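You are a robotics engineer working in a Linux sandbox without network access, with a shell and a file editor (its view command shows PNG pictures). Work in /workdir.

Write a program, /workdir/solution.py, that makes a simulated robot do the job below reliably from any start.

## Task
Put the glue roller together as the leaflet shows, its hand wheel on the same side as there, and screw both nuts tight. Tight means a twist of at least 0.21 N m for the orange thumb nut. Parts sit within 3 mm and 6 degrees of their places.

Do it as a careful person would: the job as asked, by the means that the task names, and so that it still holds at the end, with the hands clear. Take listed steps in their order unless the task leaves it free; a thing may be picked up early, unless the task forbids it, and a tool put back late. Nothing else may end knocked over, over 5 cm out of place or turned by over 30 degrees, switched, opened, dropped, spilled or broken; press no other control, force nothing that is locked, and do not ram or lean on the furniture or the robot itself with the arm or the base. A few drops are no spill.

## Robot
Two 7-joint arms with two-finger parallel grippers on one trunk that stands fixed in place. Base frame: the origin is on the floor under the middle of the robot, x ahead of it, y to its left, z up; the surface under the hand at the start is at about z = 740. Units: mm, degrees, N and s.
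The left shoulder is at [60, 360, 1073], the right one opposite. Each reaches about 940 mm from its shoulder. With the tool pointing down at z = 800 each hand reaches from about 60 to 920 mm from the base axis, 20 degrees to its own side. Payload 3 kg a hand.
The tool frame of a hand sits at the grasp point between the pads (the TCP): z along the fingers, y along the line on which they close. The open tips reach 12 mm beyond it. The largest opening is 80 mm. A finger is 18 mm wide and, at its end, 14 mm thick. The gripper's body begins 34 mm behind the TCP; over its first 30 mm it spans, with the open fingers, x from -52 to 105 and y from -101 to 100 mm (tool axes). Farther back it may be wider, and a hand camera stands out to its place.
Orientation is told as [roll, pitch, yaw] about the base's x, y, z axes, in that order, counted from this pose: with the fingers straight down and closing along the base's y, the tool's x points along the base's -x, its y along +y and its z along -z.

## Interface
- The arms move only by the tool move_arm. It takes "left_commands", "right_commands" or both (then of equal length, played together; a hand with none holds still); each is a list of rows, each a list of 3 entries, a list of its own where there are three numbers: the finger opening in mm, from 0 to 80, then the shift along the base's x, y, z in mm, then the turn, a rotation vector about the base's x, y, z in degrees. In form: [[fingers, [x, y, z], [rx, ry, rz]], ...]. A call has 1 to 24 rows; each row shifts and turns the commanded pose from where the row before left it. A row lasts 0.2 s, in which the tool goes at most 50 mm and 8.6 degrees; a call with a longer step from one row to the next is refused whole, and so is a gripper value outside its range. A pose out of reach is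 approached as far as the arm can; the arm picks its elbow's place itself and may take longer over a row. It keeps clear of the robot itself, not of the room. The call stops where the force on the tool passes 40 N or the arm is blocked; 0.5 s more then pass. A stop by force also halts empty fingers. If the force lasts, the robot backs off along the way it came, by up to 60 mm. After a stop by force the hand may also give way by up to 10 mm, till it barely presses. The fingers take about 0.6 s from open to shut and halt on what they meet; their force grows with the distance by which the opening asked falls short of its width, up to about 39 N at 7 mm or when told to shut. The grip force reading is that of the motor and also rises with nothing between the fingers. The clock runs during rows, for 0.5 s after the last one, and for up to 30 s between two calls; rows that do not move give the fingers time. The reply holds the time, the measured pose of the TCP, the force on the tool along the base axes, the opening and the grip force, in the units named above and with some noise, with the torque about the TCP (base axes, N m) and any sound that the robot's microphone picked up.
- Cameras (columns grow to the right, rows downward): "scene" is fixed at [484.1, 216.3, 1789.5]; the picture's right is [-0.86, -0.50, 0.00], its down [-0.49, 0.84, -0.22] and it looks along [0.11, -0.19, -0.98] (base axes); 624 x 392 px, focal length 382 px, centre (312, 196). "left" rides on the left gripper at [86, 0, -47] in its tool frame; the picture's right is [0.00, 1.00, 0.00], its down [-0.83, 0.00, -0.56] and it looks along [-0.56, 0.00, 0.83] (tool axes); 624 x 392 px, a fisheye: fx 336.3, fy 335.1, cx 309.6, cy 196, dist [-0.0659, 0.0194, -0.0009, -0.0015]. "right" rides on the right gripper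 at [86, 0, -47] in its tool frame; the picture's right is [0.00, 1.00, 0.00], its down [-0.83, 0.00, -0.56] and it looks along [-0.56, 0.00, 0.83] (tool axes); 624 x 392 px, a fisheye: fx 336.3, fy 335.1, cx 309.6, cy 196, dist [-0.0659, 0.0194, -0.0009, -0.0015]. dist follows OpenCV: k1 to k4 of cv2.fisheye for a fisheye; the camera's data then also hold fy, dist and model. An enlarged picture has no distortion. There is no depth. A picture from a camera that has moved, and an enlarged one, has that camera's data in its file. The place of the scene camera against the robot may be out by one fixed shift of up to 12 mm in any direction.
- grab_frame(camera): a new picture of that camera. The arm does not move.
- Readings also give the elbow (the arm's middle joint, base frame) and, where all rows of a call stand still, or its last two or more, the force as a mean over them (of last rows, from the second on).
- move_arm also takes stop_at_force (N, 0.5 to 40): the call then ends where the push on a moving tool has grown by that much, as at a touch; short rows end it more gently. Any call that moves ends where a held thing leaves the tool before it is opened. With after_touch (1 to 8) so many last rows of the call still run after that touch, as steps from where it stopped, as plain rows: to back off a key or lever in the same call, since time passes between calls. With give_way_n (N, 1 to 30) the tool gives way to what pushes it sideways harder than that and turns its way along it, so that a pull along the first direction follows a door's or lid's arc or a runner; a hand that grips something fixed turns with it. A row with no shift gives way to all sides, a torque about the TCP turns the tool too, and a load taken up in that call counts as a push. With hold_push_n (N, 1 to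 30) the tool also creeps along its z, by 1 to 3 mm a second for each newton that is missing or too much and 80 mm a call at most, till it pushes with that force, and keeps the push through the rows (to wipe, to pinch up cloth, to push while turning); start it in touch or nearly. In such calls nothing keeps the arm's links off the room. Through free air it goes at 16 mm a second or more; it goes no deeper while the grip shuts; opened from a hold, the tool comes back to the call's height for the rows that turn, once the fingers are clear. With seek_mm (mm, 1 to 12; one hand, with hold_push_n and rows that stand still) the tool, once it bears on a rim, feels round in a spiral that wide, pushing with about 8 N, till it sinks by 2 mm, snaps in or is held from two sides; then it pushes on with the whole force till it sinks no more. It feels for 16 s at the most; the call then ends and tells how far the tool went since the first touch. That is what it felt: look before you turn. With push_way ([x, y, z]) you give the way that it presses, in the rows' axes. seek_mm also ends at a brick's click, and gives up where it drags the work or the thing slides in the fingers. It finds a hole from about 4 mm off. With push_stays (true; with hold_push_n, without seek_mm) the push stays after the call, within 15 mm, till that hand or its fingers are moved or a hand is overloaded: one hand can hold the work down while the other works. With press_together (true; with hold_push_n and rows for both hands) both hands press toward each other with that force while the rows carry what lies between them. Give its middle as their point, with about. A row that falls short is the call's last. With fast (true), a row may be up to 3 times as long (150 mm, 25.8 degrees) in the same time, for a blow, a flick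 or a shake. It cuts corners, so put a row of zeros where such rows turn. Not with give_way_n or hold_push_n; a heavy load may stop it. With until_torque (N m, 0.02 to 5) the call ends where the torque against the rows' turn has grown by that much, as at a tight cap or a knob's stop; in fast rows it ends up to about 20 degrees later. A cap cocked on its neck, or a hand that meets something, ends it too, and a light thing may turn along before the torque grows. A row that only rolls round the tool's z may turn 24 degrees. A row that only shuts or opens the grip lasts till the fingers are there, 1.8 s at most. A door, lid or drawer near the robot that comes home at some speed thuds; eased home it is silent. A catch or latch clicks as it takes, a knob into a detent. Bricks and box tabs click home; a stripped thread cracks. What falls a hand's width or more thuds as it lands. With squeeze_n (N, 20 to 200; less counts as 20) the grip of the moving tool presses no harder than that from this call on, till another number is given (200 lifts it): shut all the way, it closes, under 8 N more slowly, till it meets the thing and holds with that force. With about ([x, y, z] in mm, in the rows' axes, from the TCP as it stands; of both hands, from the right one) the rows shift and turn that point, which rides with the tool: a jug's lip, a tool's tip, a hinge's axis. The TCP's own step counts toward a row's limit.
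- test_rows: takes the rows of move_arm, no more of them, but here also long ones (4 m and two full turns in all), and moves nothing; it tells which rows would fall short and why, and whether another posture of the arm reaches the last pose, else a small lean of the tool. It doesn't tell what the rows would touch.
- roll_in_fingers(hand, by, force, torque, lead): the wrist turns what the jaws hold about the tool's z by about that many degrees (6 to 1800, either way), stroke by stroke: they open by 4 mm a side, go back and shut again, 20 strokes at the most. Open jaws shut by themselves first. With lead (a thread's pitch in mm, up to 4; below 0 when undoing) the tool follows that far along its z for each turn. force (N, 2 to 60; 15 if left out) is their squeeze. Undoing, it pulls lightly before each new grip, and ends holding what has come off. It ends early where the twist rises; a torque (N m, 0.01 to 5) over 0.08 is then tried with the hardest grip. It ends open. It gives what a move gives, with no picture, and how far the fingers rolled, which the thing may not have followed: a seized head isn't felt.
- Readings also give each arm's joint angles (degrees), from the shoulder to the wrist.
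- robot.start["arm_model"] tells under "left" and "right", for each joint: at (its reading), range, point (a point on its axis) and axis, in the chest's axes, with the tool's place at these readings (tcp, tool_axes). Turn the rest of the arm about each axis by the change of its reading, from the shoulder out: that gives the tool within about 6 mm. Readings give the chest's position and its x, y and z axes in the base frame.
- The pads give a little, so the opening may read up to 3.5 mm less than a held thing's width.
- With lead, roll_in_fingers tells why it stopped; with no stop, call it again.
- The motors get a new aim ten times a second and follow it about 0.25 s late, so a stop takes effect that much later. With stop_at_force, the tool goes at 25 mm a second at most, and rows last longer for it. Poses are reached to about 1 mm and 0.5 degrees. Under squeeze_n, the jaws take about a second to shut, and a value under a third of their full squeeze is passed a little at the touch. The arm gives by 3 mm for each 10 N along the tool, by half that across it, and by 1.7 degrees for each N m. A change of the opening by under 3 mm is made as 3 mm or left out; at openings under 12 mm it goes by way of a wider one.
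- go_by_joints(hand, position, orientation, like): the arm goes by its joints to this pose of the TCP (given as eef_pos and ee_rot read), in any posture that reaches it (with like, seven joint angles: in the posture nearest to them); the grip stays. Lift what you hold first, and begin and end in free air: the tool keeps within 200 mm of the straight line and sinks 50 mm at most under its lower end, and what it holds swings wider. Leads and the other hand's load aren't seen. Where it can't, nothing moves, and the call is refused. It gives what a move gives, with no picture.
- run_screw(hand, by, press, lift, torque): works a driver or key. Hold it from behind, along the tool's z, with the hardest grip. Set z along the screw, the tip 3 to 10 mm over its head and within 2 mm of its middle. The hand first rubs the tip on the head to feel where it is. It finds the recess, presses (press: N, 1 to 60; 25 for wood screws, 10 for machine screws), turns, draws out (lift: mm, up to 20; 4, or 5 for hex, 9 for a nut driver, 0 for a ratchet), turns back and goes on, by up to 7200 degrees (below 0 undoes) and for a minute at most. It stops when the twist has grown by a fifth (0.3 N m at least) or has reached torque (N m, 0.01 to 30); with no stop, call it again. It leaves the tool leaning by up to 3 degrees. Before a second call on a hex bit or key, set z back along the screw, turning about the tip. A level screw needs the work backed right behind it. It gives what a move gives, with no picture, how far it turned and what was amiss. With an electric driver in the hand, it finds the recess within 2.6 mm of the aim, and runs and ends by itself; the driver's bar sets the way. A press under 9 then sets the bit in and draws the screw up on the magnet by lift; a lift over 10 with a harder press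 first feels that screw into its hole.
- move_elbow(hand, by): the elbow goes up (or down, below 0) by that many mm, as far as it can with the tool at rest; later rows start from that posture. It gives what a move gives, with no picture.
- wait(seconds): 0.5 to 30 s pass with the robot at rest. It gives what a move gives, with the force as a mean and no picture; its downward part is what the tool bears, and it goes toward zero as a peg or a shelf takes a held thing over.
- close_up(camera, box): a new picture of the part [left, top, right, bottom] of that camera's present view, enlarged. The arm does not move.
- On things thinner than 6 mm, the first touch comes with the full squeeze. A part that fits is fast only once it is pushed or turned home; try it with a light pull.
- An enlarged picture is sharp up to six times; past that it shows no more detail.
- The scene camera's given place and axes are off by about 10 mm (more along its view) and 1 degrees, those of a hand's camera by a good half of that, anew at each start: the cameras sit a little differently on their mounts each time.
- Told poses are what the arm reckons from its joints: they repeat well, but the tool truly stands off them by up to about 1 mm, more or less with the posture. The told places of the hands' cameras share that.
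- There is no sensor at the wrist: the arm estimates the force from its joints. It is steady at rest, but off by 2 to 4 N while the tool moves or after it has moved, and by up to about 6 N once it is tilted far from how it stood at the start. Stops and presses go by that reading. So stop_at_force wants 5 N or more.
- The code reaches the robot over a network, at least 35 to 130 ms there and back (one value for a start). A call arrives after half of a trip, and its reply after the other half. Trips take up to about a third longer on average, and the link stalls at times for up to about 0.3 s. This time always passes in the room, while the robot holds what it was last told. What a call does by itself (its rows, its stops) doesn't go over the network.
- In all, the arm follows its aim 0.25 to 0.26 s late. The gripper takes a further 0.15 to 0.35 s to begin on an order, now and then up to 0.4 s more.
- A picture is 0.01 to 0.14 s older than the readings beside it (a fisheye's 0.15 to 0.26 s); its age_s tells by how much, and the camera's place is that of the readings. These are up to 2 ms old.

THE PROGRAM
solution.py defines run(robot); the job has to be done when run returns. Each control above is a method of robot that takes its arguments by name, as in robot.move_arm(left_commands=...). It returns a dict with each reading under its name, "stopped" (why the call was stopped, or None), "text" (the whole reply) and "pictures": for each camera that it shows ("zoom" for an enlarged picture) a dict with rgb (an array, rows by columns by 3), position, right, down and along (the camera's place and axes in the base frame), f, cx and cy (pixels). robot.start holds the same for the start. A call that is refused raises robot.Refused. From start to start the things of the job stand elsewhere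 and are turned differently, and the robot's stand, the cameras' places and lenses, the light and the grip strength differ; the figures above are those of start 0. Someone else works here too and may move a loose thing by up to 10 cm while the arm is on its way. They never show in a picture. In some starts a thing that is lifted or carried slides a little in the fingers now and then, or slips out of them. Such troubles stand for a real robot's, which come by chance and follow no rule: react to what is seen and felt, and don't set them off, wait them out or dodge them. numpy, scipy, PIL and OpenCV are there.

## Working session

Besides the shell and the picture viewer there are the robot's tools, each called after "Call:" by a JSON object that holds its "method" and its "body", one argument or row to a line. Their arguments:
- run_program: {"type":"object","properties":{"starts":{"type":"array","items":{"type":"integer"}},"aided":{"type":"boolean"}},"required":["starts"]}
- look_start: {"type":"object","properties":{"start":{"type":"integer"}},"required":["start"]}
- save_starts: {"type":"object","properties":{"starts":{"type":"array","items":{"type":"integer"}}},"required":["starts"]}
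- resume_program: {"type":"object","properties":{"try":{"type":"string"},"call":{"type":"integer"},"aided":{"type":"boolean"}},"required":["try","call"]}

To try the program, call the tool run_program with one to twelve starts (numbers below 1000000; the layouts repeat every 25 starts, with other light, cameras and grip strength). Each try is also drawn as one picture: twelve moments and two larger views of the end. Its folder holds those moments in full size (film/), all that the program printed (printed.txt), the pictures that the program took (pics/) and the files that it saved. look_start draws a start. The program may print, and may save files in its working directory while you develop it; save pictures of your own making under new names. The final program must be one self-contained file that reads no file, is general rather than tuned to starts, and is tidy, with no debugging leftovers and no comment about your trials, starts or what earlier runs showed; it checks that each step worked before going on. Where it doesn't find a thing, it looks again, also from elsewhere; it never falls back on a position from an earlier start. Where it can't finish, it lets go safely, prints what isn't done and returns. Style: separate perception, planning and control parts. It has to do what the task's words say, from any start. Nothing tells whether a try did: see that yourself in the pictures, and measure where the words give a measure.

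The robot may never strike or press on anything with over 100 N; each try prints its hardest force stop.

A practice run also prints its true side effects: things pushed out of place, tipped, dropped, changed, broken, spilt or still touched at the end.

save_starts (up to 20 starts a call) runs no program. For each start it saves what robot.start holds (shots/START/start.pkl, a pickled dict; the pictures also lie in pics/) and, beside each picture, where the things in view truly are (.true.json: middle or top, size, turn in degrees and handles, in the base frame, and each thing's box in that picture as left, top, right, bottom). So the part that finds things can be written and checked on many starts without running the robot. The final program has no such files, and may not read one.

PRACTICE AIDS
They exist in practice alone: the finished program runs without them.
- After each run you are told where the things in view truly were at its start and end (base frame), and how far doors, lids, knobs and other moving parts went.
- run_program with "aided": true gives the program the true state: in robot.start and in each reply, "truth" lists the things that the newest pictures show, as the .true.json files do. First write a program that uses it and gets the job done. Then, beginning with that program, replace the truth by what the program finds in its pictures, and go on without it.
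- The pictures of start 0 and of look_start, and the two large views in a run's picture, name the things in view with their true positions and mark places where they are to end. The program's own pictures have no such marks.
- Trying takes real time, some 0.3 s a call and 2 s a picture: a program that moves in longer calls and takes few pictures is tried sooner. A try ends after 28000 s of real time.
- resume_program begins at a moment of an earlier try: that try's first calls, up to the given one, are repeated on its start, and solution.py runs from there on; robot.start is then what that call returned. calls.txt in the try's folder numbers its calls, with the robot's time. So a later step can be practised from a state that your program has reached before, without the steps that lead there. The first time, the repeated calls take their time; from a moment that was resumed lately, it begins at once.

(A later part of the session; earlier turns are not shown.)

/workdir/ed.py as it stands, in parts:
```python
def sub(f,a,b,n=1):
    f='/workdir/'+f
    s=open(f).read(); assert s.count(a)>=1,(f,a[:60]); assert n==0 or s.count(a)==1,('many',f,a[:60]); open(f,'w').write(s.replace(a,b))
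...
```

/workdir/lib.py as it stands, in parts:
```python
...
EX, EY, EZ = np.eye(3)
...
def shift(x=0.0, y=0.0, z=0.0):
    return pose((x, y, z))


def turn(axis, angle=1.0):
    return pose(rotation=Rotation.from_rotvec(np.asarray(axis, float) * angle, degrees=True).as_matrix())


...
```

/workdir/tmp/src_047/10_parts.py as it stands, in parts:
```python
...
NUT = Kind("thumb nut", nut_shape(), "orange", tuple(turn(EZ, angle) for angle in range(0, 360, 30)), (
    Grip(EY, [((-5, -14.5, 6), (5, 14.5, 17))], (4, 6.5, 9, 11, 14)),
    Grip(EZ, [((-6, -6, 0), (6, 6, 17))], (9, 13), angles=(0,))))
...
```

```bash
cd /workdir && cmp solution.py tmp/clean_050.py && echo same; cat t1.py; grep -n "def see_load" -A60 src/60_handling.py
```

```text
same
from dev import *
ims=[];labels=[]
for name,n in [('051_start502',148),('051_start506',180),('051_start507',164),('051_start613',172),('046_start310',156),('046_start323',141),('037_start107',186),('038_start202',145),('038_start209',169)]:
    r=Run(name);e=[e for e in r.events if n in e['pictures'] and e.get('kind')=='thumb nut'][0];p=r.pic(n)
    in_hand=inverse(p.tool)@e['start']
    for spins,sz in (((0,10,20),0.25),((0,10,20),3),((0,15),3)):
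        t=time.time()
        slips=itertools.product((0,-5,5),(0,5,10),(0,-10,10,-22,22),spins)
        starts=[p.tool@shift(x,0,z)@turn(EY,a)@in_hand@turn(EZ,s) for x,z,a,s in slips]
        m=best_fit(NUT,starts,[p],np.r_[2,2,2,.25,3,sz],[],(2.0,));d=inverse(e['start'])@m.pose
        print(name,n,spins,sz,f'{m.score:.2f}',d[:3,3],rotation_vector(d),f'{time.time()-t:.1f}s')
    for sz in (0.25,3):
        m=best_fit(NUT,[e['start']@turn(EZ,s) for s in (0,10,20)],[p],np.r_[2,2,2,.25,3,sz],[]);d=inverse(e['start'])@m.pose
        print('      first',sz,f'{m.score:.2f}',d[:3,3],rotation_vector(d))
64:    def see_load(self, arm, picture, least_slip=0.0):
65-        """Note how the part sits between the pads, where it may have slid or swung."""
66-        thing, blockers = arm.load, self.bench.others()
67-        arm.check_hold()
68-        spread = np.r_[2.0, 2.0, 2.0, np.where(np.abs(arm.grasp.tool[:3, 1]) > 0.7, 3.0, 0.25)]
69-        in_hand = inverse(arm.grasp.squared().tool)
70-        match = best_fit(thing.kind, [picture.tool @ in_hand], [picture], spread, blockers)
71-        if match.score < FAIR_SCORE:
72-            slips = itertools.product((0, -5, 5), (0, 5, 10), (0, -10, 10, -22, 22))
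73-            starts = [picture.tool @ shift(x, 0, z) @ turn(EY, angle) @ in_hand for x, z, angle in slips]
74-            match = best_fit(thing.kind, [match.pose] + starts, [picture], spread, blockers, (2.0,))
75-        if match.score < GOOD_SCORE:
76-            raise Setback(f"the {thing.kind.name} is not in the fingers as it should be")
77-        thing.pose = picture.tool @ inverse(arm.grasp.tool)
78-        if picture.apparent_move(thing.solids.corners, thing.pose, match.pose) > least_slip:
79-            thing.pose, arm.grasp = match.pose, Grasp(inverse(match.pose) @ picture.tool, arm.grasp.width)
80-
81-    def misfit(self, arm, wanted):
82-        """The move that would bring the held part to the wanted pose in the frame."""
83-        picture = arm.photograph(apply(arm.tool, 25 * EZ), 75)
84-        self.see_load(arm, picture, LEAST_SLIP)
85-        return self.bench.see_frame(picture, [arm.load]) @ wanted @ inverse(arm.load.pose)
86-
87-    def line_up(self, arm, step):
88-        """Bring the held part over its seat, correcting by sight; give the stance and the way left to go."""
89-        bench, thing, planned = self.bench, arm.load, None
90-        for count in range(9):
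91-            if planned is None or max(difference(planned.tool, arm.grasp.tool) / np.array([1.5, 3])) > 1:
92-                planned, stance = arm.grasp, plan_leaving(arm, arm.grasp, seat_site(step, bench.frame, bench.others()))
93-                if stance is None:
94-                    raise Setback(f"the {thing.kind.name} can't go in as it is held")
95-                entry = inverse(bench.frame.pose) @ shift(z=step.entry) @ stance.rest
96-                bench.travel(arm, raised(shift(z=step.entry) @ stance.rest @ planned.tool, arm.bodies()))
97-                move = self.misfit(arm, entry)
98-                continue
99-            goal = move @ arm.aim
100-            if not arm.follow([shift(z=max(arm.aim[2, 3] - goal[2, 3], 0)) @ goal], 5) or not arm.feel_to(goal):
101-                raise Setback(f"the {thing.kind.name} met something above its place")
102-            move = self.misfit(arm, entry)
103-            corners = apply(thing.pose, thing.solids.corners)
104-            lower = corners[corners[:, 2] < corners[:, 2].min() + 8]
105-            misses = (apply(move, lower) - lower) @ bench.frame.pose[:3, :2]
106-            miss = max(np.abs(misses).max() / (1 + thing.kind.shape.radius // 40), 0.7 * abs(misses[:, 0].mean()))
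107-            if miss < LINED_UP + 0.06 * count:
108-                return stance, thing.pose[2, 3] - (move @ thing.pose)[2, 3] + step.entry - stance.fall
109-        raise Setback(f"the {thing.kind.name} could not be lined up")
110-
111-    def lower(self, arm, depth, beyond, force=TOUCH, aside=np.zeros(3)):
112-        """Sink by that much and a little more, slowly at both ends; give how much of the depth is left."""
113-        start, level, end = arm.aim, arm.tool[2, 3] - depth, depth + beyond
114-        in_slot = max(force, SLIDING) if depth > 30 else force
115-        for until, step, limit in ((min(end, 7), 1.0, force), (depth - 3, 4.0, in_slot), (end, 1.0, in_slot)):
116-            goal = pose(aside * (until > 7) - until * EZ) @ start
117-            if goal[2, 3] < arm.aim[2, 3] - 0.2 and not arm.feel_to(goal, step, limit):
118-                break
119-        else:
120-            if not beyond and arm.tool[2, 3] > level + 1:
121-                arm.feel_to(shift(z=level - arm.tool[2, 3]) @ arm.aim, 1.0, force)
122-        return arm.tool[2, 3] - level
123-
124-    def let_go(self, arm, opening):
```

```bash
cd /workdir && grep -n "class Kind" -B2 -A40 src/10_parts.py; grep -n "def fit_at_seat" -A45 src/*.py; grep -n "^NUT\b\|^NUT =" -A12 src/10_parts.py
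```

```text
157-
158-@dataclass(eq=False)
159:class Kind:
160-    """A sort of thing. twins are the turns that leave it the same, grips serve to lift it and handles to
161-    slide it, berth is extra room kept round it, its weight (N) acts at x = balance, and faint allows for
162-    edges that show poorly or, below 0, are so few that they are easily matched by chance."""
163-    name: str
164-    shape: Shape
165-    colour: str = None
166-    twins: tuple = (np.eye(4),)
167-    grips: tuple = ()
168-    handles: tuple = ()
169-    stands: bool = False
170-    rolls: bool = False
171-    berth: float = 0.0
172-    weight: float = 0.5
173-    balance: float = 0.0
174-    faint: float = 0.0
175-
176-
177-@dataclass(eq=False)
178-class Step:
179-    """One part's seat in the frame, how far above it the part is lined up, how far it may slide home,
180-    and how far along x it keeps aside in its slot to pass a roller's shoulder."""
181-    kind: Kind
182-    seat: np.ndarray
183-    entry: float
184-    fall: float = 0.0
185-    aside: float = 0.0
186-
187-
188-COARSE = tuple(range(0, 360, 15))
189-HALF_TURN = (np.eye(4), turn(EZ, 180))
190-BOX_TURNS = HALF_TURN + (turn(EX, 180), turn(EY, 180))
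191-
192-
193-def bearing_kind(name, colour, height, groove_above, groove_below):
194-    half = height / 2
195-    flanges = [((x - 1.5, -18, -half), (x + 1.5, 18, half)) for x in (-8.1, 8.1)]
196-    grips = (Grip(EX, [((-9.6, -18, -half), (9.6, 18, half))], (7.5, 10.3, 14, 19), (0, -6, 6)),
197-             Grip(EY, flanges, (7.5, 10, 12, 14, 19), (0, -5, 5, -9, 9)),
198-             Grip(EZ, [((-6, y - 3, -half), (6, y + 3, half)) for y in (-9, 9)], (10, 14), (0, -7, 7), COARSE))
199-    twins = BOX_TURNS if groove_above == groove_below else HALF_TURN
src/20_perception.py:432:def fit_at_seat(step, seat, pictures, blockers):
src/20_perception.py-433-    """The best fit of a part at its seat or on the way down to it."""
src/20_perception.py-434-    heights, spins = (0, 3, 6, *range(10, int(step.entry), 5)), (0, 10, 20) if step.kind is NUT else (0,)
src/20_perception.py-435-    starts = [shift(z=height) @ seat @ turn(EZ, spin) for height in heights for spin in spins]
src/20_perception.py-436-    return best_fit(step.kind, starts, pictures, NEARLY, blockers, (1.5,))
src/20_perception.py-437-
src/20_perception.py-438-
src/20_perception.py-439-def sits_at(kind, place, seat):
src/20_perception.py-440-    """Whether a part is at its seat, with no corner riding high on something; for a nut, anywhere on its stud."""
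src/20_perception.py-441-    if kind is NUT:
src/20_perception.py-442-        x, y, height = apply(inverse(seat), place[:3, 3])
src/20_perception.py-443-        return np.hypot(x, y) < 2.5 and height < 9 and angle_between(place[:3, 2], EZ) < 8
src/20_perception.py-444-    corners = kind.shape.solids.corners
src/20_perception.py-445-    return same_pose(kind, place, seat, 2.7, 6) and (apply(place, corners) - apply(seat, corners))[:, 2].max() < 2.6
src/20_perception.py-446-
src/20_perception.py-447-
src/20_perception.py-448-def upright(kind, place):
src/20_perception.py-449-    """Of the poses that look the same, the one whose z points up the most."""
src/20_perception.py-450-    if kind.rolls:
src/20_perception.py-451-        return place @ turn(EX, np.degrees(np.arctan2(-place[2, 1], place[2, 2])))
src/20_perception.py-452-    return max((place @ twin for twin in kind.twins), key=lambda option: round(option[2, 2], 3))
src/20_perception.py-453-
src/20_perception.py-454-
src/20_perception.py-455-def search(kind, seeds, pictures, span, levels=(0.0,), blockers=(), possible=lambda place: True):
src/20_perception.py-456-    """The possible pose of a thing that suits the pictures best, within `span` of one of the seeds."""
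src/20_perception.py-457-    cell = 6.0 if kind.stands else 3.0 if kind.shape.radius > 45 else 2.0
src/20_perception.py-458-    starts = np.concatenate([shift(*seed[:2], TABLE_TOP + level) @ ways_to_lie(kind)
src/20_perception.py-459-                             for seed in seeds for level in levels])
src/20_perception.py-460-    batches = len(starts) // 1000 + 1
src/20_perception.py-461-    scans = [scan(kind, starts[k::batches], pictures, cell, int(span / cell)) for k in range(batches)]
src/20_perception.py-462-    poses, merits = map(np.concatenate, zip(*scans))
src/20_perception.py-463-    finalists = []
src/20_perception.py-464-    for place in settle(kind, poses[np.argsort(-merits)[:90]], pictures, cell):
src/20_perception.py-465-        if len(finalists) < 4 and not any(same_pose(kind, place, other, cell, 8) for other in finalists):
src/20_perception.py-466-            finalists.append(place)
src/20_perception.py-467-    matches = [fit(kind, place, pictures, ON_TABLE if kind.stands else LOOSE, cell / 2, blockers)
src/20_perception.py-468-               for place in finalists]
src/20_perception.py-469-    best = max(matches, key=lambda match: match.evidence * (1 + possible(match.pose)))
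src/20_perception.py-470-    best.pose = upright(kind, best.pose)
src/20_perception.py-471-    return best
src/20_perception.py-472-
src/20_perception.py-473-
src/20_perception.py-474-def on_table(place):
src/20_perception.py-475-    return shift(*place[:2, 3], TABLE_TOP) @ turn(EZ, heading(place))
src/20_perception.py-476-
src/20_perception.py-477-
235:NUT = Kind("thumb nut", nut_shape(), "orange", tuple(turn(EZ, angle) for angle in range(0, 360, 30)), (
236-    Grip(EY, [((-5, -14.5, 6), (5, 14.5, 17))], (4, 6.5, 9, 11, 14)),
237-    Grip(EZ, [((-6, -6, 0), (6, 6, 17))], (9, 13), angles=(0,))))
238-FEED_TABLE = Kind("feed table", feed_table_shape(), "grey", grips=(
239-    Grip(EX, [((-33, -24, 8), (-21, 24, 24))], (12.5, 9), (0, -8, 8, -14, 14)),
240-    Grip(EY, [((-53, -26, 0), (53, 26, 8))], (6.3, 8, 12), (0, -12, 12, 24, -40)),
241-    Grip(EZ, [((-18, -26, 0), (53, 26, 8))], (12, 18), (0, -16, 16), COARSE)))
242-
243-STEPS = [Step(TROUGH, shift(z=10), 7),
244-         *[Step(BRONZE, shift(x, 0, 43), 82, fall=46) for x in SIDES],
245-         Step(STEEL, shift(z=52), 13),
246-         *[Step(NYLON, shift(x, 0, 73.5), 64, fall=5, aside=0.5 * np.sign(x)) for x in SIDES],
247-         Step(RUBBER, shift(z=95), 13),
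```

```bash
cd /workdir && sed -n 222,256p src/10_parts.py; sed -n 1,63p src/60_handling.py; sed -n 124,330p src/60_handling.py
```

```text
ROLLER_BOARD = Kind("roller board", board_shape(((2, 36), (90, 42))), stands=True)
TROUGH = Kind("glue trough", trough_shape(), "gold", HALF_TURN, (
    Grip(EY, [((-50, -28.75, 1), (50, 28.75, 29.7))], (12, 16, 22), (0, -10, 10, -18, 18, -30, 30)),
    Grip(EZ, [((-50, y - 2, 0), (50, y + 2, 29.7)) for y in (-26.8, 26.8)], (10, 14), (0, -15, 15), COARSE)))
BRONZE = bearing_kind("bronze bearing", "gold", 18, True, False)
NYLON = bearing_kind("nylon bearing", "white", 43, True, True)
CAP = bearing_kind("blue cap", "blue", 17.25, False, True)
STEEL = roller_kind("steel roller", "grey", 22, True, 6.0)
RUBBER = roller_kind("rubber roller", "green", 18, False, 2.0)
BAR = Kind("bridge bar", bar_shape(), "grey", BOX_TURNS, (
    Grip(EX, [((-9, -28, -4), (9, 28, 4))], (2.5, 3.8, 5.3, 6.3, 8, 11), (0, -8, 8, -16, 16)),
    Grip(EY, [((-7, -30, -4), (7, 30, 4))], (2.5, 3.8, 5.3, 6.3, 8, 11)),
    Grip(EZ, [((-9, -30, -4), (9, 30, 4))], (9, 14), (0, -12, 12), COARSE)), faint=-0.05)
NUT = Kind("thumb nut", nut_shape(), "orange", tuple(turn(EZ, angle) for angle in range(0, 360, 30)), (
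    Grip(EY, [((-5, -14.5, 6), (5, 14.5, 17))], (4, 6.5, 9, 11, 14)),
    Grip(EZ, [((-6, -6, 0), (6, 6, 17))], (9, 13), angles=(0,))))
FEED_TABLE = Kind("feed table", feed_table_shape(), "grey", grips=(
    Grip(EX, [((-33, -24, 8), (-21, 24, 24))], (12.5, 9), (0, -8, 8, -14, 14)),
    Grip(EY, [((-53, -26, 0), (53, 26, 8))], (6.3, 8, 12), (0, -12, 12, 24, -40)),
    Grip(EZ, [((-18, -26, 0), (53, 26, 8))], (12, 18), (0, -16, 16), COARSE)))

STEPS = [Step(TROUGH, shift(z=10), 7),
         *[Step(BRONZE, shift(x, 0, 43), 82, fall=46) for x in SIDES],
         Step(STEEL, shift(z=52), 13),
         *[Step(NYLON, shift(x, 0, 73.5), 64, fall=5, aside=0.5 * np.sign(x)) for x in SIDES],
         Step(RUBBER, shift(z=95), 13),
         *[Step(CAP, shift(x, 0, 103.6), 21, fall=10, aside=0.5 * np.sign(x)) for x in SIDES],
         *[Step(BAR, shift(x, 0, POST_TOP + 4), 18, fall=2) for x in SIDES],
         *[Step(NUT, shift(x, POST_Y, POST_TOP + 8), 10) for x in SIDES],
         Step(FEED_TABLE, shift(0, -58, 65), 10.5, fall=2)]


@dataclass(eq=False)
class Thing:
    kind: Kind


# ======================================================================================
# Handling: taking a part, lining it up by sight, putting it in or down
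# ======================================================================================
LINED_UP, LEAST_SLIP, SEATED = 0.45, 0.6, 1.7
TOUCH, SLIDING = 6.0, 14.0
THREAD_PITCH, THREAD_LENGTH = 1.0, STUD_TOP - POST_TOP - 8
SNUG, TIGHT = 0.3, 0.24
RIDE_UP, EASING, BEAR_DOWN = 0.7, 3.0, 2.5


def press_on(thing, stance):
    """How far past its place a part is lowered, so that the place bears it before the fingers open."""
    return 0.0 if stance.fall else 1.5 + 0.3 * thing.kind.weight


class Handler:
    def __init__(self, bench):
        self.bench = bench

    def take(self, thing, arm, grasp, stance):
        """Check from just above that the thing still lies there, and grip it."""
        bench, kind, thing.pose = self.bench, thing.kind, stance.rest
        arm.set_fingers(stance.opening)
        bench.travel(arm, backed_off(stance.tool, HOVER))
        picture = arm.photograph(thing.centre, kind.shape.radius + 20)
        match = best_fit(kind, [thing.pose], [picture], ON_TABLE if kind.stands else NEARLY, bench.others(thing),
                         (1.5, 4))
        tool = stance.tool
        if match.seen > 0.2:
            if match.score < GOOD_SCORE:
                raise Setback(f"the {kind.name} is not where it was")
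            place = on_table(match.pose) if kind.stands else Obstacles(bench.others(thing)).rested(kind, match.pose)
            tool, thing.pose = place @ inverse(thing.pose) @ tool, place
        arm.aim = picture.tool
        if not (arm.feel_to(backed_off(tool, 25)) and arm.feel_to(backed_off(tool, 4)) and arm.feel_to(tool, 1.5, 7)):
            if difference(arm.tool, tool)[0] > 2.5:
                arm.feel_to(backed_off(arm.aim, HOVER))
                raise Setback(f"the fingers met something on their way to the {kind.name}")
            arm.follow([backed_off(arm.tool, 0.8)])
        arm.set_fingers(0)
        arm.load, arm.origin = thing, thing.pose
        arm.grasp = Grasp(inverse(thing.pose) @ arm.tool, max(arm.gap, 8) if grasp.rough else grasp.width)
        if not arm.holds():
            self.let_go(arm, stance.opening)
            raise Setback(f"the fingers did not close on the {kind.name}")

    def pick_up(self, thing, transfer):
        arm = transfer.arm
        self.take(thing, arm, transfer.grasp, transfer.take)
        start = arm.tool
        try:
            if not (arm.follow([shift(z=6) @ arm.aim], 2) and arm.follow([shift(z=HOVER - 6) @ arm.aim], 10)):
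                raise Setback(f"the {thing.kind.name} did not come up")
            if not transfer.grasp.rough:
                self.see_load(arm, arm.photograph(apply(arm.tool, 15 * EZ), thing.kind.shape.radius + 25))
        except Setback:
            if arm.gap > 2:
                arm.feel_to(start, 4, TOUCH)
                self.let_go(arm, min(arm.gap + 8, transfer.take.opening))
            raise

    def let_go(self, arm, opening):
        arm.set_fingers(opening)
        arm.load = None
        if not arm.feel_to(backed_off(arm.aim, HOVER)):
            raise Setback("the fingers caught on their way out")

    def put_in(self, arm, step):
        """Lower the held part onto its seat; where it sticks, draw it back and line it up anew."""
        thing = arm.load
        for count in range(4):
            stance, depth = self.line_up(arm, step)
            start, aside = arm.tool, (1 + count / 2) * step.aside * self.bench.frame.pose[:3, 0]
            left = self.lower(arm, depth, press_on(thing, stance), TOUCH + 1 + 2.5 * count, aside)
            if SEATED < left < 6:
                left -= arm.feel_for_seat()
            arm.check_hold()
            if left < SEATED:
                self.let_go(arm, stance.opening)
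                thing.pose = stance.rest
                return
            arm.feel_to(start, 3, 20)
        raise Setback(f"the {thing.kind.name} sticks on its way in")

    def set_on_stud(self, arm, step):
        _, depth = self.line_up(arm, step)
        if np.linalg.norm(arm.grasp.tool[:2, 3]) > 1.5:
            raise Setback("the thumb nut is not in the middle of the fingers")
        if abs(self.lower(arm, depth, 0.0) - THREAD_LENGTH + 0.5) > 1.8 or not arm.holds():
            raise Setback("the thumb nut did not come to rest on its stud")

    def screw_down(self, arm, thing, step):
        """Turn a nut that stands on its stud, between the fingers, till it is down on the bar and tight."""
        by = 450.0
        for _ in range(8):
            arm.screw(by=by, lead=THREAD_PITCH, torque=SNUG)
            arm.load = None
            height = self.centre_on_nut(arm, thing, step)
            for _ in range(2 * (height < 1.3)):
                if (twist := self.tighten(arm, thing)) > TIGHT:
                    print(f"A thumb nut is tight: it bore {twist:.2f} N m.")
                    return self.let_go(arm, arm.opening)
            by = min(360 * max(height + 0.7, 0.5) / THREAD_PITCH, 1800)
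        raise Setback("the thumb nut does not get tight")

    def tighten(self, arm, thing):
        """Turn a nut with the hardest grip till the pads, having lain flat on it, ride up its knurls.
        Give the twist that this took, or 0 if the nut turned freely all the way."""
        start, opening = arm.aim, arm.opening
        stroke = plan_stroke(arm, Obstacles(self.bench.others(thing)))
        if not (stroke and arm.follow(stroke[:1])):
            raise Setback("the hand has no room to turn the thumb nut")
        arm.set_fingers(0)
        first_gap, gaps, loaded, ridden_up = arm.gap, [], [], False
        while len(gaps) + 1 < len(stroke) and not ridden_up and arm.follow([stroke[len(gaps) + 1]]):
            gaps.append(arm.gap)
            loaded.append(arm.moment[2])
            ridden_up = min(gaps) < first_gap + 0.1 and arm.gap > min(gaps) + RIDE_UP
        arm.set_fingers(opening)
        idle = []
        for tool in stroke[:len(gaps)][:-5:-1]:
            arm.follow([tool])
            idle.append(arm.moment[2])
        arm.follow([start])
        return np.mean(loaded[-4:]) - np.mean(idle) if ridden_up else 0.0

    def centre_on_nut(self, arm, thing, step):
        """Bring the open fingers squarely round a nut on its stud; give its height over the bar."""
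        picture = arm.photograph(apply(arm.tool, 20 * EZ), 65)
        seat = self.bench.see_frame(picture) @ step.seat
        match = fit_at_seat(step, seat, [picture], self.bench.others(thing))
        if match.score < GOOD_SCORE or not sits_at(NUT, match.pose, seat):
            thing.step = None
            raise Setback("the thumb nut is not on its stud")
        thing.pose, thing.step, arm.aim = match.pose, step, picture.tool
        height = match.pose[2, 3] - seat[2, 3]
        level = align(picture.tool[:3, 2], -EZ) @ picture.tool
        arm.follow([pose(apply(seat, (0, 0, height + arm.grasp.tool[2, 3])), level[:3, :3])], 3)
        return height

    def put_down(self, arm, sites):
        """Set the held part down on the first of these sites that allows it."""
        thing = arm.load
        for site in sites:
            stance = plan_leaving(arm, arm.grasp, site)
            if stance and plan_route(arm, site.obstacles, shift(z=15) @ stance.tool):
                break
        else:
            raise Setback(f"there is no room to put the {thing.kind.name} down")
        self.bench.travel(arm, shift(z=15) @ stance.tool)
        arm.check_hold()
        self.lower(arm, 15.0, press_on(thing, stance))
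        thing.pose = stance.rest
        self.let_go(arm, stance.opening)

    def slide(self, thing, arm, grasp, stance, move):
        """Draw a part along, in a grasp or, without one, under the shut fingers."""
        if grasp:
            self.take(thing, arm, grasp, stance)
            arm.load = None
        else:
            arm.set_fingers(0)
            self.bench.travel(arm, shift(z=17) @ stance.tool)
            self.lower(arm, 15.0, 5.0)
            arm.follow([shift(z=-BEAR_DOWN) @ arm.aim], 1)
        arm.follow([pose(move) @ arm.aim], 4, stop_at_force=20)
        thing.pose = pose(move) @ thing.pose
        self.let_go(arm, stance.opening)

    def drag(self, arm, grasp, stance, poses):
        """Slide the frame through these poses, bearing some of its weight so that it glides."""
        self.take(self.bench.frame, arm, grasp, stance)
        arm.load, start = None, arm.aim[:3, 3] + EASING * EZ
        arm.follow([pose(start - (poses[0] @ grasp.tool)[:3, 3]) @ place @ grasp.tool for place in poses], 5.0,
                   stop_at_force=32)
        arm.follow([shift(z=start[2] - EASING - arm.aim[2, 3]) @ arm.aim])
        self.bench.set_frame(arm.tool @ inverse(arm.grasp.tool))
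        self.let_go(arm, stance.opening)
        self.bench.measure_frame(arm, 3)
```

```bash
cd /workdir && cat src/70_job.py; cat ed.py
```

```text
# ======================================================================================
# The job
# ======================================================================================
class Job:
    def __init__(self, robot):
        self.bench = Bench(robot)
        self.handler = Handler(self.bench)
        self.handled, self.tried = None, []
        self.steps_left = list(STEPS)

    def do(self):
        self.persist(self.bench.survey, 3)
        self.persist(self.bring_frame_near, 8)
        for step in STEPS:
            self.persist(partial(self.advance, step), 16)
            self.steps_left.remove(step)

    def withdraw(self):
        """Set down whatever is held, and take the hands away."""
        for action in (self.free_hands, *(partial(self.bench.park, arm) for arm in self.bench.arms)):
            try:
                action()
            except Setback as setback:
                print(f"Setback: {setback}.")

    def persist(self, action, tries):
        """Repeat an action till it says that it is done, putting things straight after each setback."""
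        self.tried, upset = [], False
        for _ in range(tries):
            try:
                if upset:
                    self.recover()
                upset = False
                if action():
                    return
            except Setback as setback:
                print(f"Setback: {setback}.")
                upset = True
        raise Hopeless("too many tries")

    def recover(self):
        self.free_hands()
        self.bench.forget(self.handled)
        self.handled = None
        for arm in self.bench.arms:
            self.bench.park(arm)
        if self.bench.all_of(FRAME):
            self.bench.check_frame()

    def free_hands(self):
        bench = self.bench
        for arm in bench.arms:
            arm.settle()
            if arm.load and arm.gap > 2:
                self.handler.put_down(arm, refuges(arm, bench.others()))
            elif arm.load:
                arm.load.pose, arm.load = arm.tool, None

    def arm_for(self, *kinds):
        things = self.bench.all_of(*kinds) or [self.bench.frame]
        return self.bench.nearest_arm(np.mean([thing.centre for thing in things], 0))

    def bring_frame_near(self):
        """Give the frame one pull toward the robot; True once no pull helps any more."""
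        bench = self.bench
        pull = Dragging(bench.frame, bench.others(bench.frame), self.arm_for(NUT, BAR, CAP),
                        self.arm_for(STEEL, RUBBER)).plan()
        if pull:
            self.handler.drag(*pull)
        return pull is None

    def advance(self, step):
        """Take a part to its seat or, where that can't be done in one go, to a better place; True once it is in."""
        bench, handler, things = self.bench, self.handler, self.bench.parts_for(step)
        if things[0].step:
            return step.kind is not NUT or self.finish_nut(things[0])
        grasps = wary_of(self.tried, step.kind, grasps_of(step.kind))
        plans = {thing: plan_transfer(bench.arms, grasps, lying_site(thing, bench.others(thing)),
                                      seat_site(step, bench.frame, bench.others(thing))) for thing in things}
        thing = self.handled = min(plans, key=lambda thing: plans[thing].cost if plans[thing] else np.inf)
        if plans[thing] is None:
            self.restage(thing, step)
            return False
        arm = plans[thing].arm
        self.tried.append(plans[thing].grasp)
        handler.pick_up(thing, plans[thing])
        if step.kind is NUT:
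            handler.set_on_stud(arm, step)
            handler.screw_down(arm, thing, step)
            return True
        handler.put_in(arm, step)
        if bench.inspect(arm, thing, step) <= GOOD_SCORE:
            raise Setback(f"the {step.kind.name} is not to be seen at its seat")
        return thing.step is step

    def finish_nut(self, thing):
        """Go back to a nut that is on its thread but not yet tight."""
        site = lying_site(thing, self.bench.others(thing))
        site.most_lean = 4.0
        plan = plan_transfer(self.bench.arms, grasps_of(NUT), site, site)
        if plan is None:
            raise Setback("the thumb nut is out of reach")
        self.handler.take(thing, plan.arm, plan.grasp, plan.take)
        plan.arm.load = None
        self.handler.screw_down(plan.arm, thing, thing.step)
        return True

    def restage(self, thing, step):
        bench, handler, others = self.bench, self.handler, self.bench.others(thing)
        if plan := plan_restaging(bench.arms, thing, others, bench.frame.pose @ step.seat, self.tried):
            transfer, site = plan
            self.tried.append(transfer.grasp)
            handler.pick_up(thing, transfer)
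            handler.put_down(transfer.arm, [site])
        elif plan := plan_sliding(bench.arms, thing, others, self.tried):
            arm, grasp, stance, move = plan
            self.tried += [grasp] if grasp else []
            handler.slide(thing, arm, grasp, stance, move)
        else:
            raise Setback(f"there is no way to take the {thing.kind.name}")
        bench.forget(thing)


def run(robot):
    job = Job(robot)
    try:
        job.do()
    except Exception as reason:
        print(f"Giving up: {reason}.")
    job.withdraw()
    if job.steps_left:
        print("Not done: " + ", ".join(step.kind.name for step in job.steps_left) + ".")
    else:
        print("The glue roller is put together and both nuts are tight.")
def sub(f,a,b,n=1):
    f='/workdir/'+f
    s=open(f).read(); assert s.count(a)>=1,(f,a[:60]); assert n==0 or s.count(a)==1,('many',f,a[:60]); open(f,'w').write(s.replace(a,b))
def cut(f,a,b,new):
    """replace from the start of a up to (not including) b"""
    f='/workdir/'+f
    s=open(f).read(); assert s.count(a)==1,(f,a[:60],s.count(a)); i=s.index(a); j=s.index(b,i+len(a)) if b else len(s); open(f,'w').write(s[:i]+new+s[j:])
```

```bash
cd /workdir && cat > tmp/e1.py <<'EOF'
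import sys; sys.path.insert(0,'/workdir')
from ed import *
sub('src/10_parts.py','''    """A sort of thing. twins are the turns that leave it the same, grips serve to lift it and handles to
    slide it, berth is extra room kept round it, its weight (N) acts at x = balance, and faint allows for
    edges that show poorly or, below 0, are so few that they are easily matched by chance."""''',
'''    """A sort of thing. twins are the turns that leave it the same and spins the turns about z that it may
    take by itself, grips serve to lift it and handles to slide it, berth is extra room kept round it, its
    weight (N) acts at x = balance, and faint allows for edges that show poorly or, below 0, are so few that
    they are easily matched by chance."""''')
sub('src/10_parts.py','''    faint: float = 0.0

''','''    faint: float = 0.0
    spins: tuple = (0,)

''')
sub('src/10_parts.py','''(9, 13), angles=(0,))))''','''(9, 13), angles=(0,))), spins=(0, 10, 20))''')
sub('src/20_perception.py','''    heights, spins = (0, 3, 6, *range(10, int(step.entry), 5)), (0, 10, 20) if step.kind is NUT else (0,)
    starts = [shift(z=height) @ seat @ turn(EZ, spin) for height in heights for spin in spins]
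''','''    heights = (0, 3, 6, *range(10, int(step.entry), 5))
    starts = [shift(z=height) @ seat @ turn(EZ, spin) for height in heights for spin in step.kind.spins]
''')
sub('src/60_handling.py','''            slips = itertools.product((0, -5, 5), (0, 5, 10), (0, -10, 10, -22, 22))
            starts = [picture.tool @ shift(x, 0, z) @ turn(EY, angle) @ in_hand for x, z, angle in slips]
''','''            slips = itertools.product((0, -5, 5), (0, 5, 10), (0, -10, 10, -22, 22), thing.kind.spins)
            starts = [picture.tool @ shift(x, 0, z) @ turn(EY, angle) @ in_hand @ turn(EZ, spin)
                      for x, z, angle, spin in slips]
            if any(thing.kind.spins):
                spread[5] = 3.0
''')
EOF
python3 tmp/e1.py && python3 build.py && python3 tmp/lint.py; ./py t1.py 2>&1 | tail -50
```

```text
unused def run
2621 lines
['def ways_into_the_open(arm, thing, site):', '    moves = ways_into_the_open(nearest(arms, thing.centre), thing, site)', '                    print(f"A thumb nut is tight: it bore {twist:.2f} N m.")', '                print(f"Setback: {setback}.")', '                print(f"Setback: {setback}.")', '        print(f"Giving up: {reason}.")', '        print("Not done: " + ", ".join(step.kind.name for step in job.steps_left) + ".")', '        print("The glue roller is put together and both nuts are tight.")']
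051_start502 148 (0, 10, 20) 0.25 0.70 [ 0.19  0.14 -0.58] [ 0.12 -0.15 19.79] 1.5s
051_start502 148 (0, 10, 20) 3 0.80 [-0.08 -0.02 -0.42] [-0.    0.12 17.19] 1.5s
051_start502 148 (0, 15) 3 0.80 [ 0.2  -0.02 -0.59] [ 0.   -0.06 16.88] 1.1s
      first 0.25 0.70 [ 0.2   0.13 -0.59] [ 0.12 -0.16 19.79]
      first 3 0.80 [ 0.23 -0.   -0.61] [ 0.03 -0.09 17.23]
051_start506 180 (0, 10, 20) 0.25 0.64 [-0.3  -0.17 -0.75] [-0.35  2.66 20.05] 1.6s
051_start506 180 (0, 10, 20) 3 0.67 [-0.93  0.15 -0.44] [-0.01  2.9  -7.29] 1.6s
051_start506 180 (0, 15) 3 0.67 [-0.93  0.15 -0.44] [-0.01  2.9  -7.29] 1.1s
      first 0.25 0.65 [-0.31 -0.17 -0.75] [-0.35  2.67 20.06]
      first 3 0.67 [-0.53  0.11 -0.64] [-0.01  2.74 -7.34]
051_start507 164 (0, 10, 20) 0.25 0.57 [ 1.22  0.11 -1.18] [ 0.24 -0.97 19.84] 1.7s
051_start507 164 (0, 10, 20) 3 0.77 [ 0.35 -0.12 -0.65] [ 0.08 -0.48 15.64] 1.8s
051_start507 164 (0, 15) 3 0.77 [ 0.34 -0.15 -0.65] [ 0.05 -0.46 15.39] 1.2s
      first 0.25 0.57 [-0.38  0.39  0.33] [ 0.39 -1.81 19.92]
      first 3 0.77 [ 0.32 -0.18 -0.64] [ 0.02 -0.45 15.17]
051_start613 172 (0, 10, 20) 0.25 0.62 [-0.66 -0.78  0.34] [-1.71  0.31  9.94] 1.5s
051_start613 172 (0, 10, 20) 3 0.74 [-0.31 -0.11  0.03] [-0.06  0.5  13.97] 1.5s
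051_start613 172 (0, 15) 3 0.74 [-0.33 -0.14  0.04] [-0.05  0.5  13.71] 1.1s
      first 0.25 0.58 [-0.6  -0.38  0.17] [-0.12  0.62 10.12]
      first 3 0.74 [-0.33 -0.16  0.04] [-0.05  0.51 13.48]
046_start310 156 (0, 10, 20) 0.25 0.58 [-0.19 -0.81 -0.04] [-1.69 -0.03  9.97] 1.7s
046_start310 156 (0, 10, 20) 3 0.78 [-0.13 -0.2  -0.11] [-0.06  0.05 14.05] 1.6s
046_start310 156 (0, 15) 3 0.78 [-0.13 -0.18 -0.11] [-0.05  0.04 14.29] 1.2s
      first 0.25 0.57 [-0.39 -0.44 -0.03] [-0.09  0.24 10.14]
      first 3 0.78 [-0.13 -0.2  -0.11] [-0.06  0.05 14.04]
046_start323 141 (0, 10, 20) 0.25 0.68 [-0.81 -0.3  -1.58] [-0.1   0.56 20.22] 1.8s
046_start323 141 (0, 10, 20) 3 0.75 [-0.11 -0.03 -1.97] [ 0.01  0.26 22.03] 1.6s
046_start323 141 (0, 15) 3 0.74 [-0.13 -0.06 -1.96] [ 0.01  0.27 21.79] 0.9s
      first 0.25 0.69 [-0.5  -0.27 -1.74] [-0.08  0.42 20.23]
      first 3 0.46 [-0.8   0.03  0.49] [ 0.71 -4.36 21.53]
037_start107 186 (0, 10, 20) 0.25 0.78 [ 0.44  0.11 -0.46] [ 0.16 -0.65 19.74] 1.5s
037_start107 186 (0, 10, 20) 3 0.83 [ 0.47 -0.03 -0.48] [ 0.09 -0.62 18.17] 1.6s
037_start107 186 (0, 15) 3 0.84 [ 0.47 -0.06 -0.49] [ 0.05 -0.61 17.94] 1.0s
      first 0.25 0.78 [ 0.44  0.11 -0.46] [ 0.16 -0.65 19.74]
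      first 3 0.84 [ 0.47 -0.03 -0.48] [ 0.09 -0.62 18.17]
038_start202 145 (0, 10, 20) 0.25 0.54 [-0.39 -0.29  0.03] [-0.11  0.58 10.11] 1.6s
038_start202 145 (0, 10, 20) 3 0.78 [-0.07  0.03 -0.13] [-0.03  0.47 14.83] 1.7s
038_start202 145 (0, 15) 3 0.78 [-0.06  0.05 -0.14] [-0.04  0.46 15.03] 1.1s
      first 0.25 0.54 [-0.36 -0.28  0.01] [-0.1   0.56 10.12]
      first 3 0.78 [-0.07  0.03 -0.13] [-0.03  0.47 14.83]
038_start209 169 (0, 10, 20) 0.25 0.73 [-0.47 -0.34  0.23] [-0.11  0.17 10.25] 1.8s
038_start209 169 (0, 10, 20) 3 0.81 [-0.21 -0.09  0.07] [-0.05  0.04 12.38] 1.4s
038_start209 169 (0, 15) 3 0.81 [-0.21 -0.11  0.08] [-0.06  0.04 12.18] 0.9s
      first 0.25 0.73 [-0.47 -0.34  0.23] [-0.11  0.17 10.25]
      first 3 0.81 [-0.21 -0.09  0.07] [-0.05  0.04 12.38]
```

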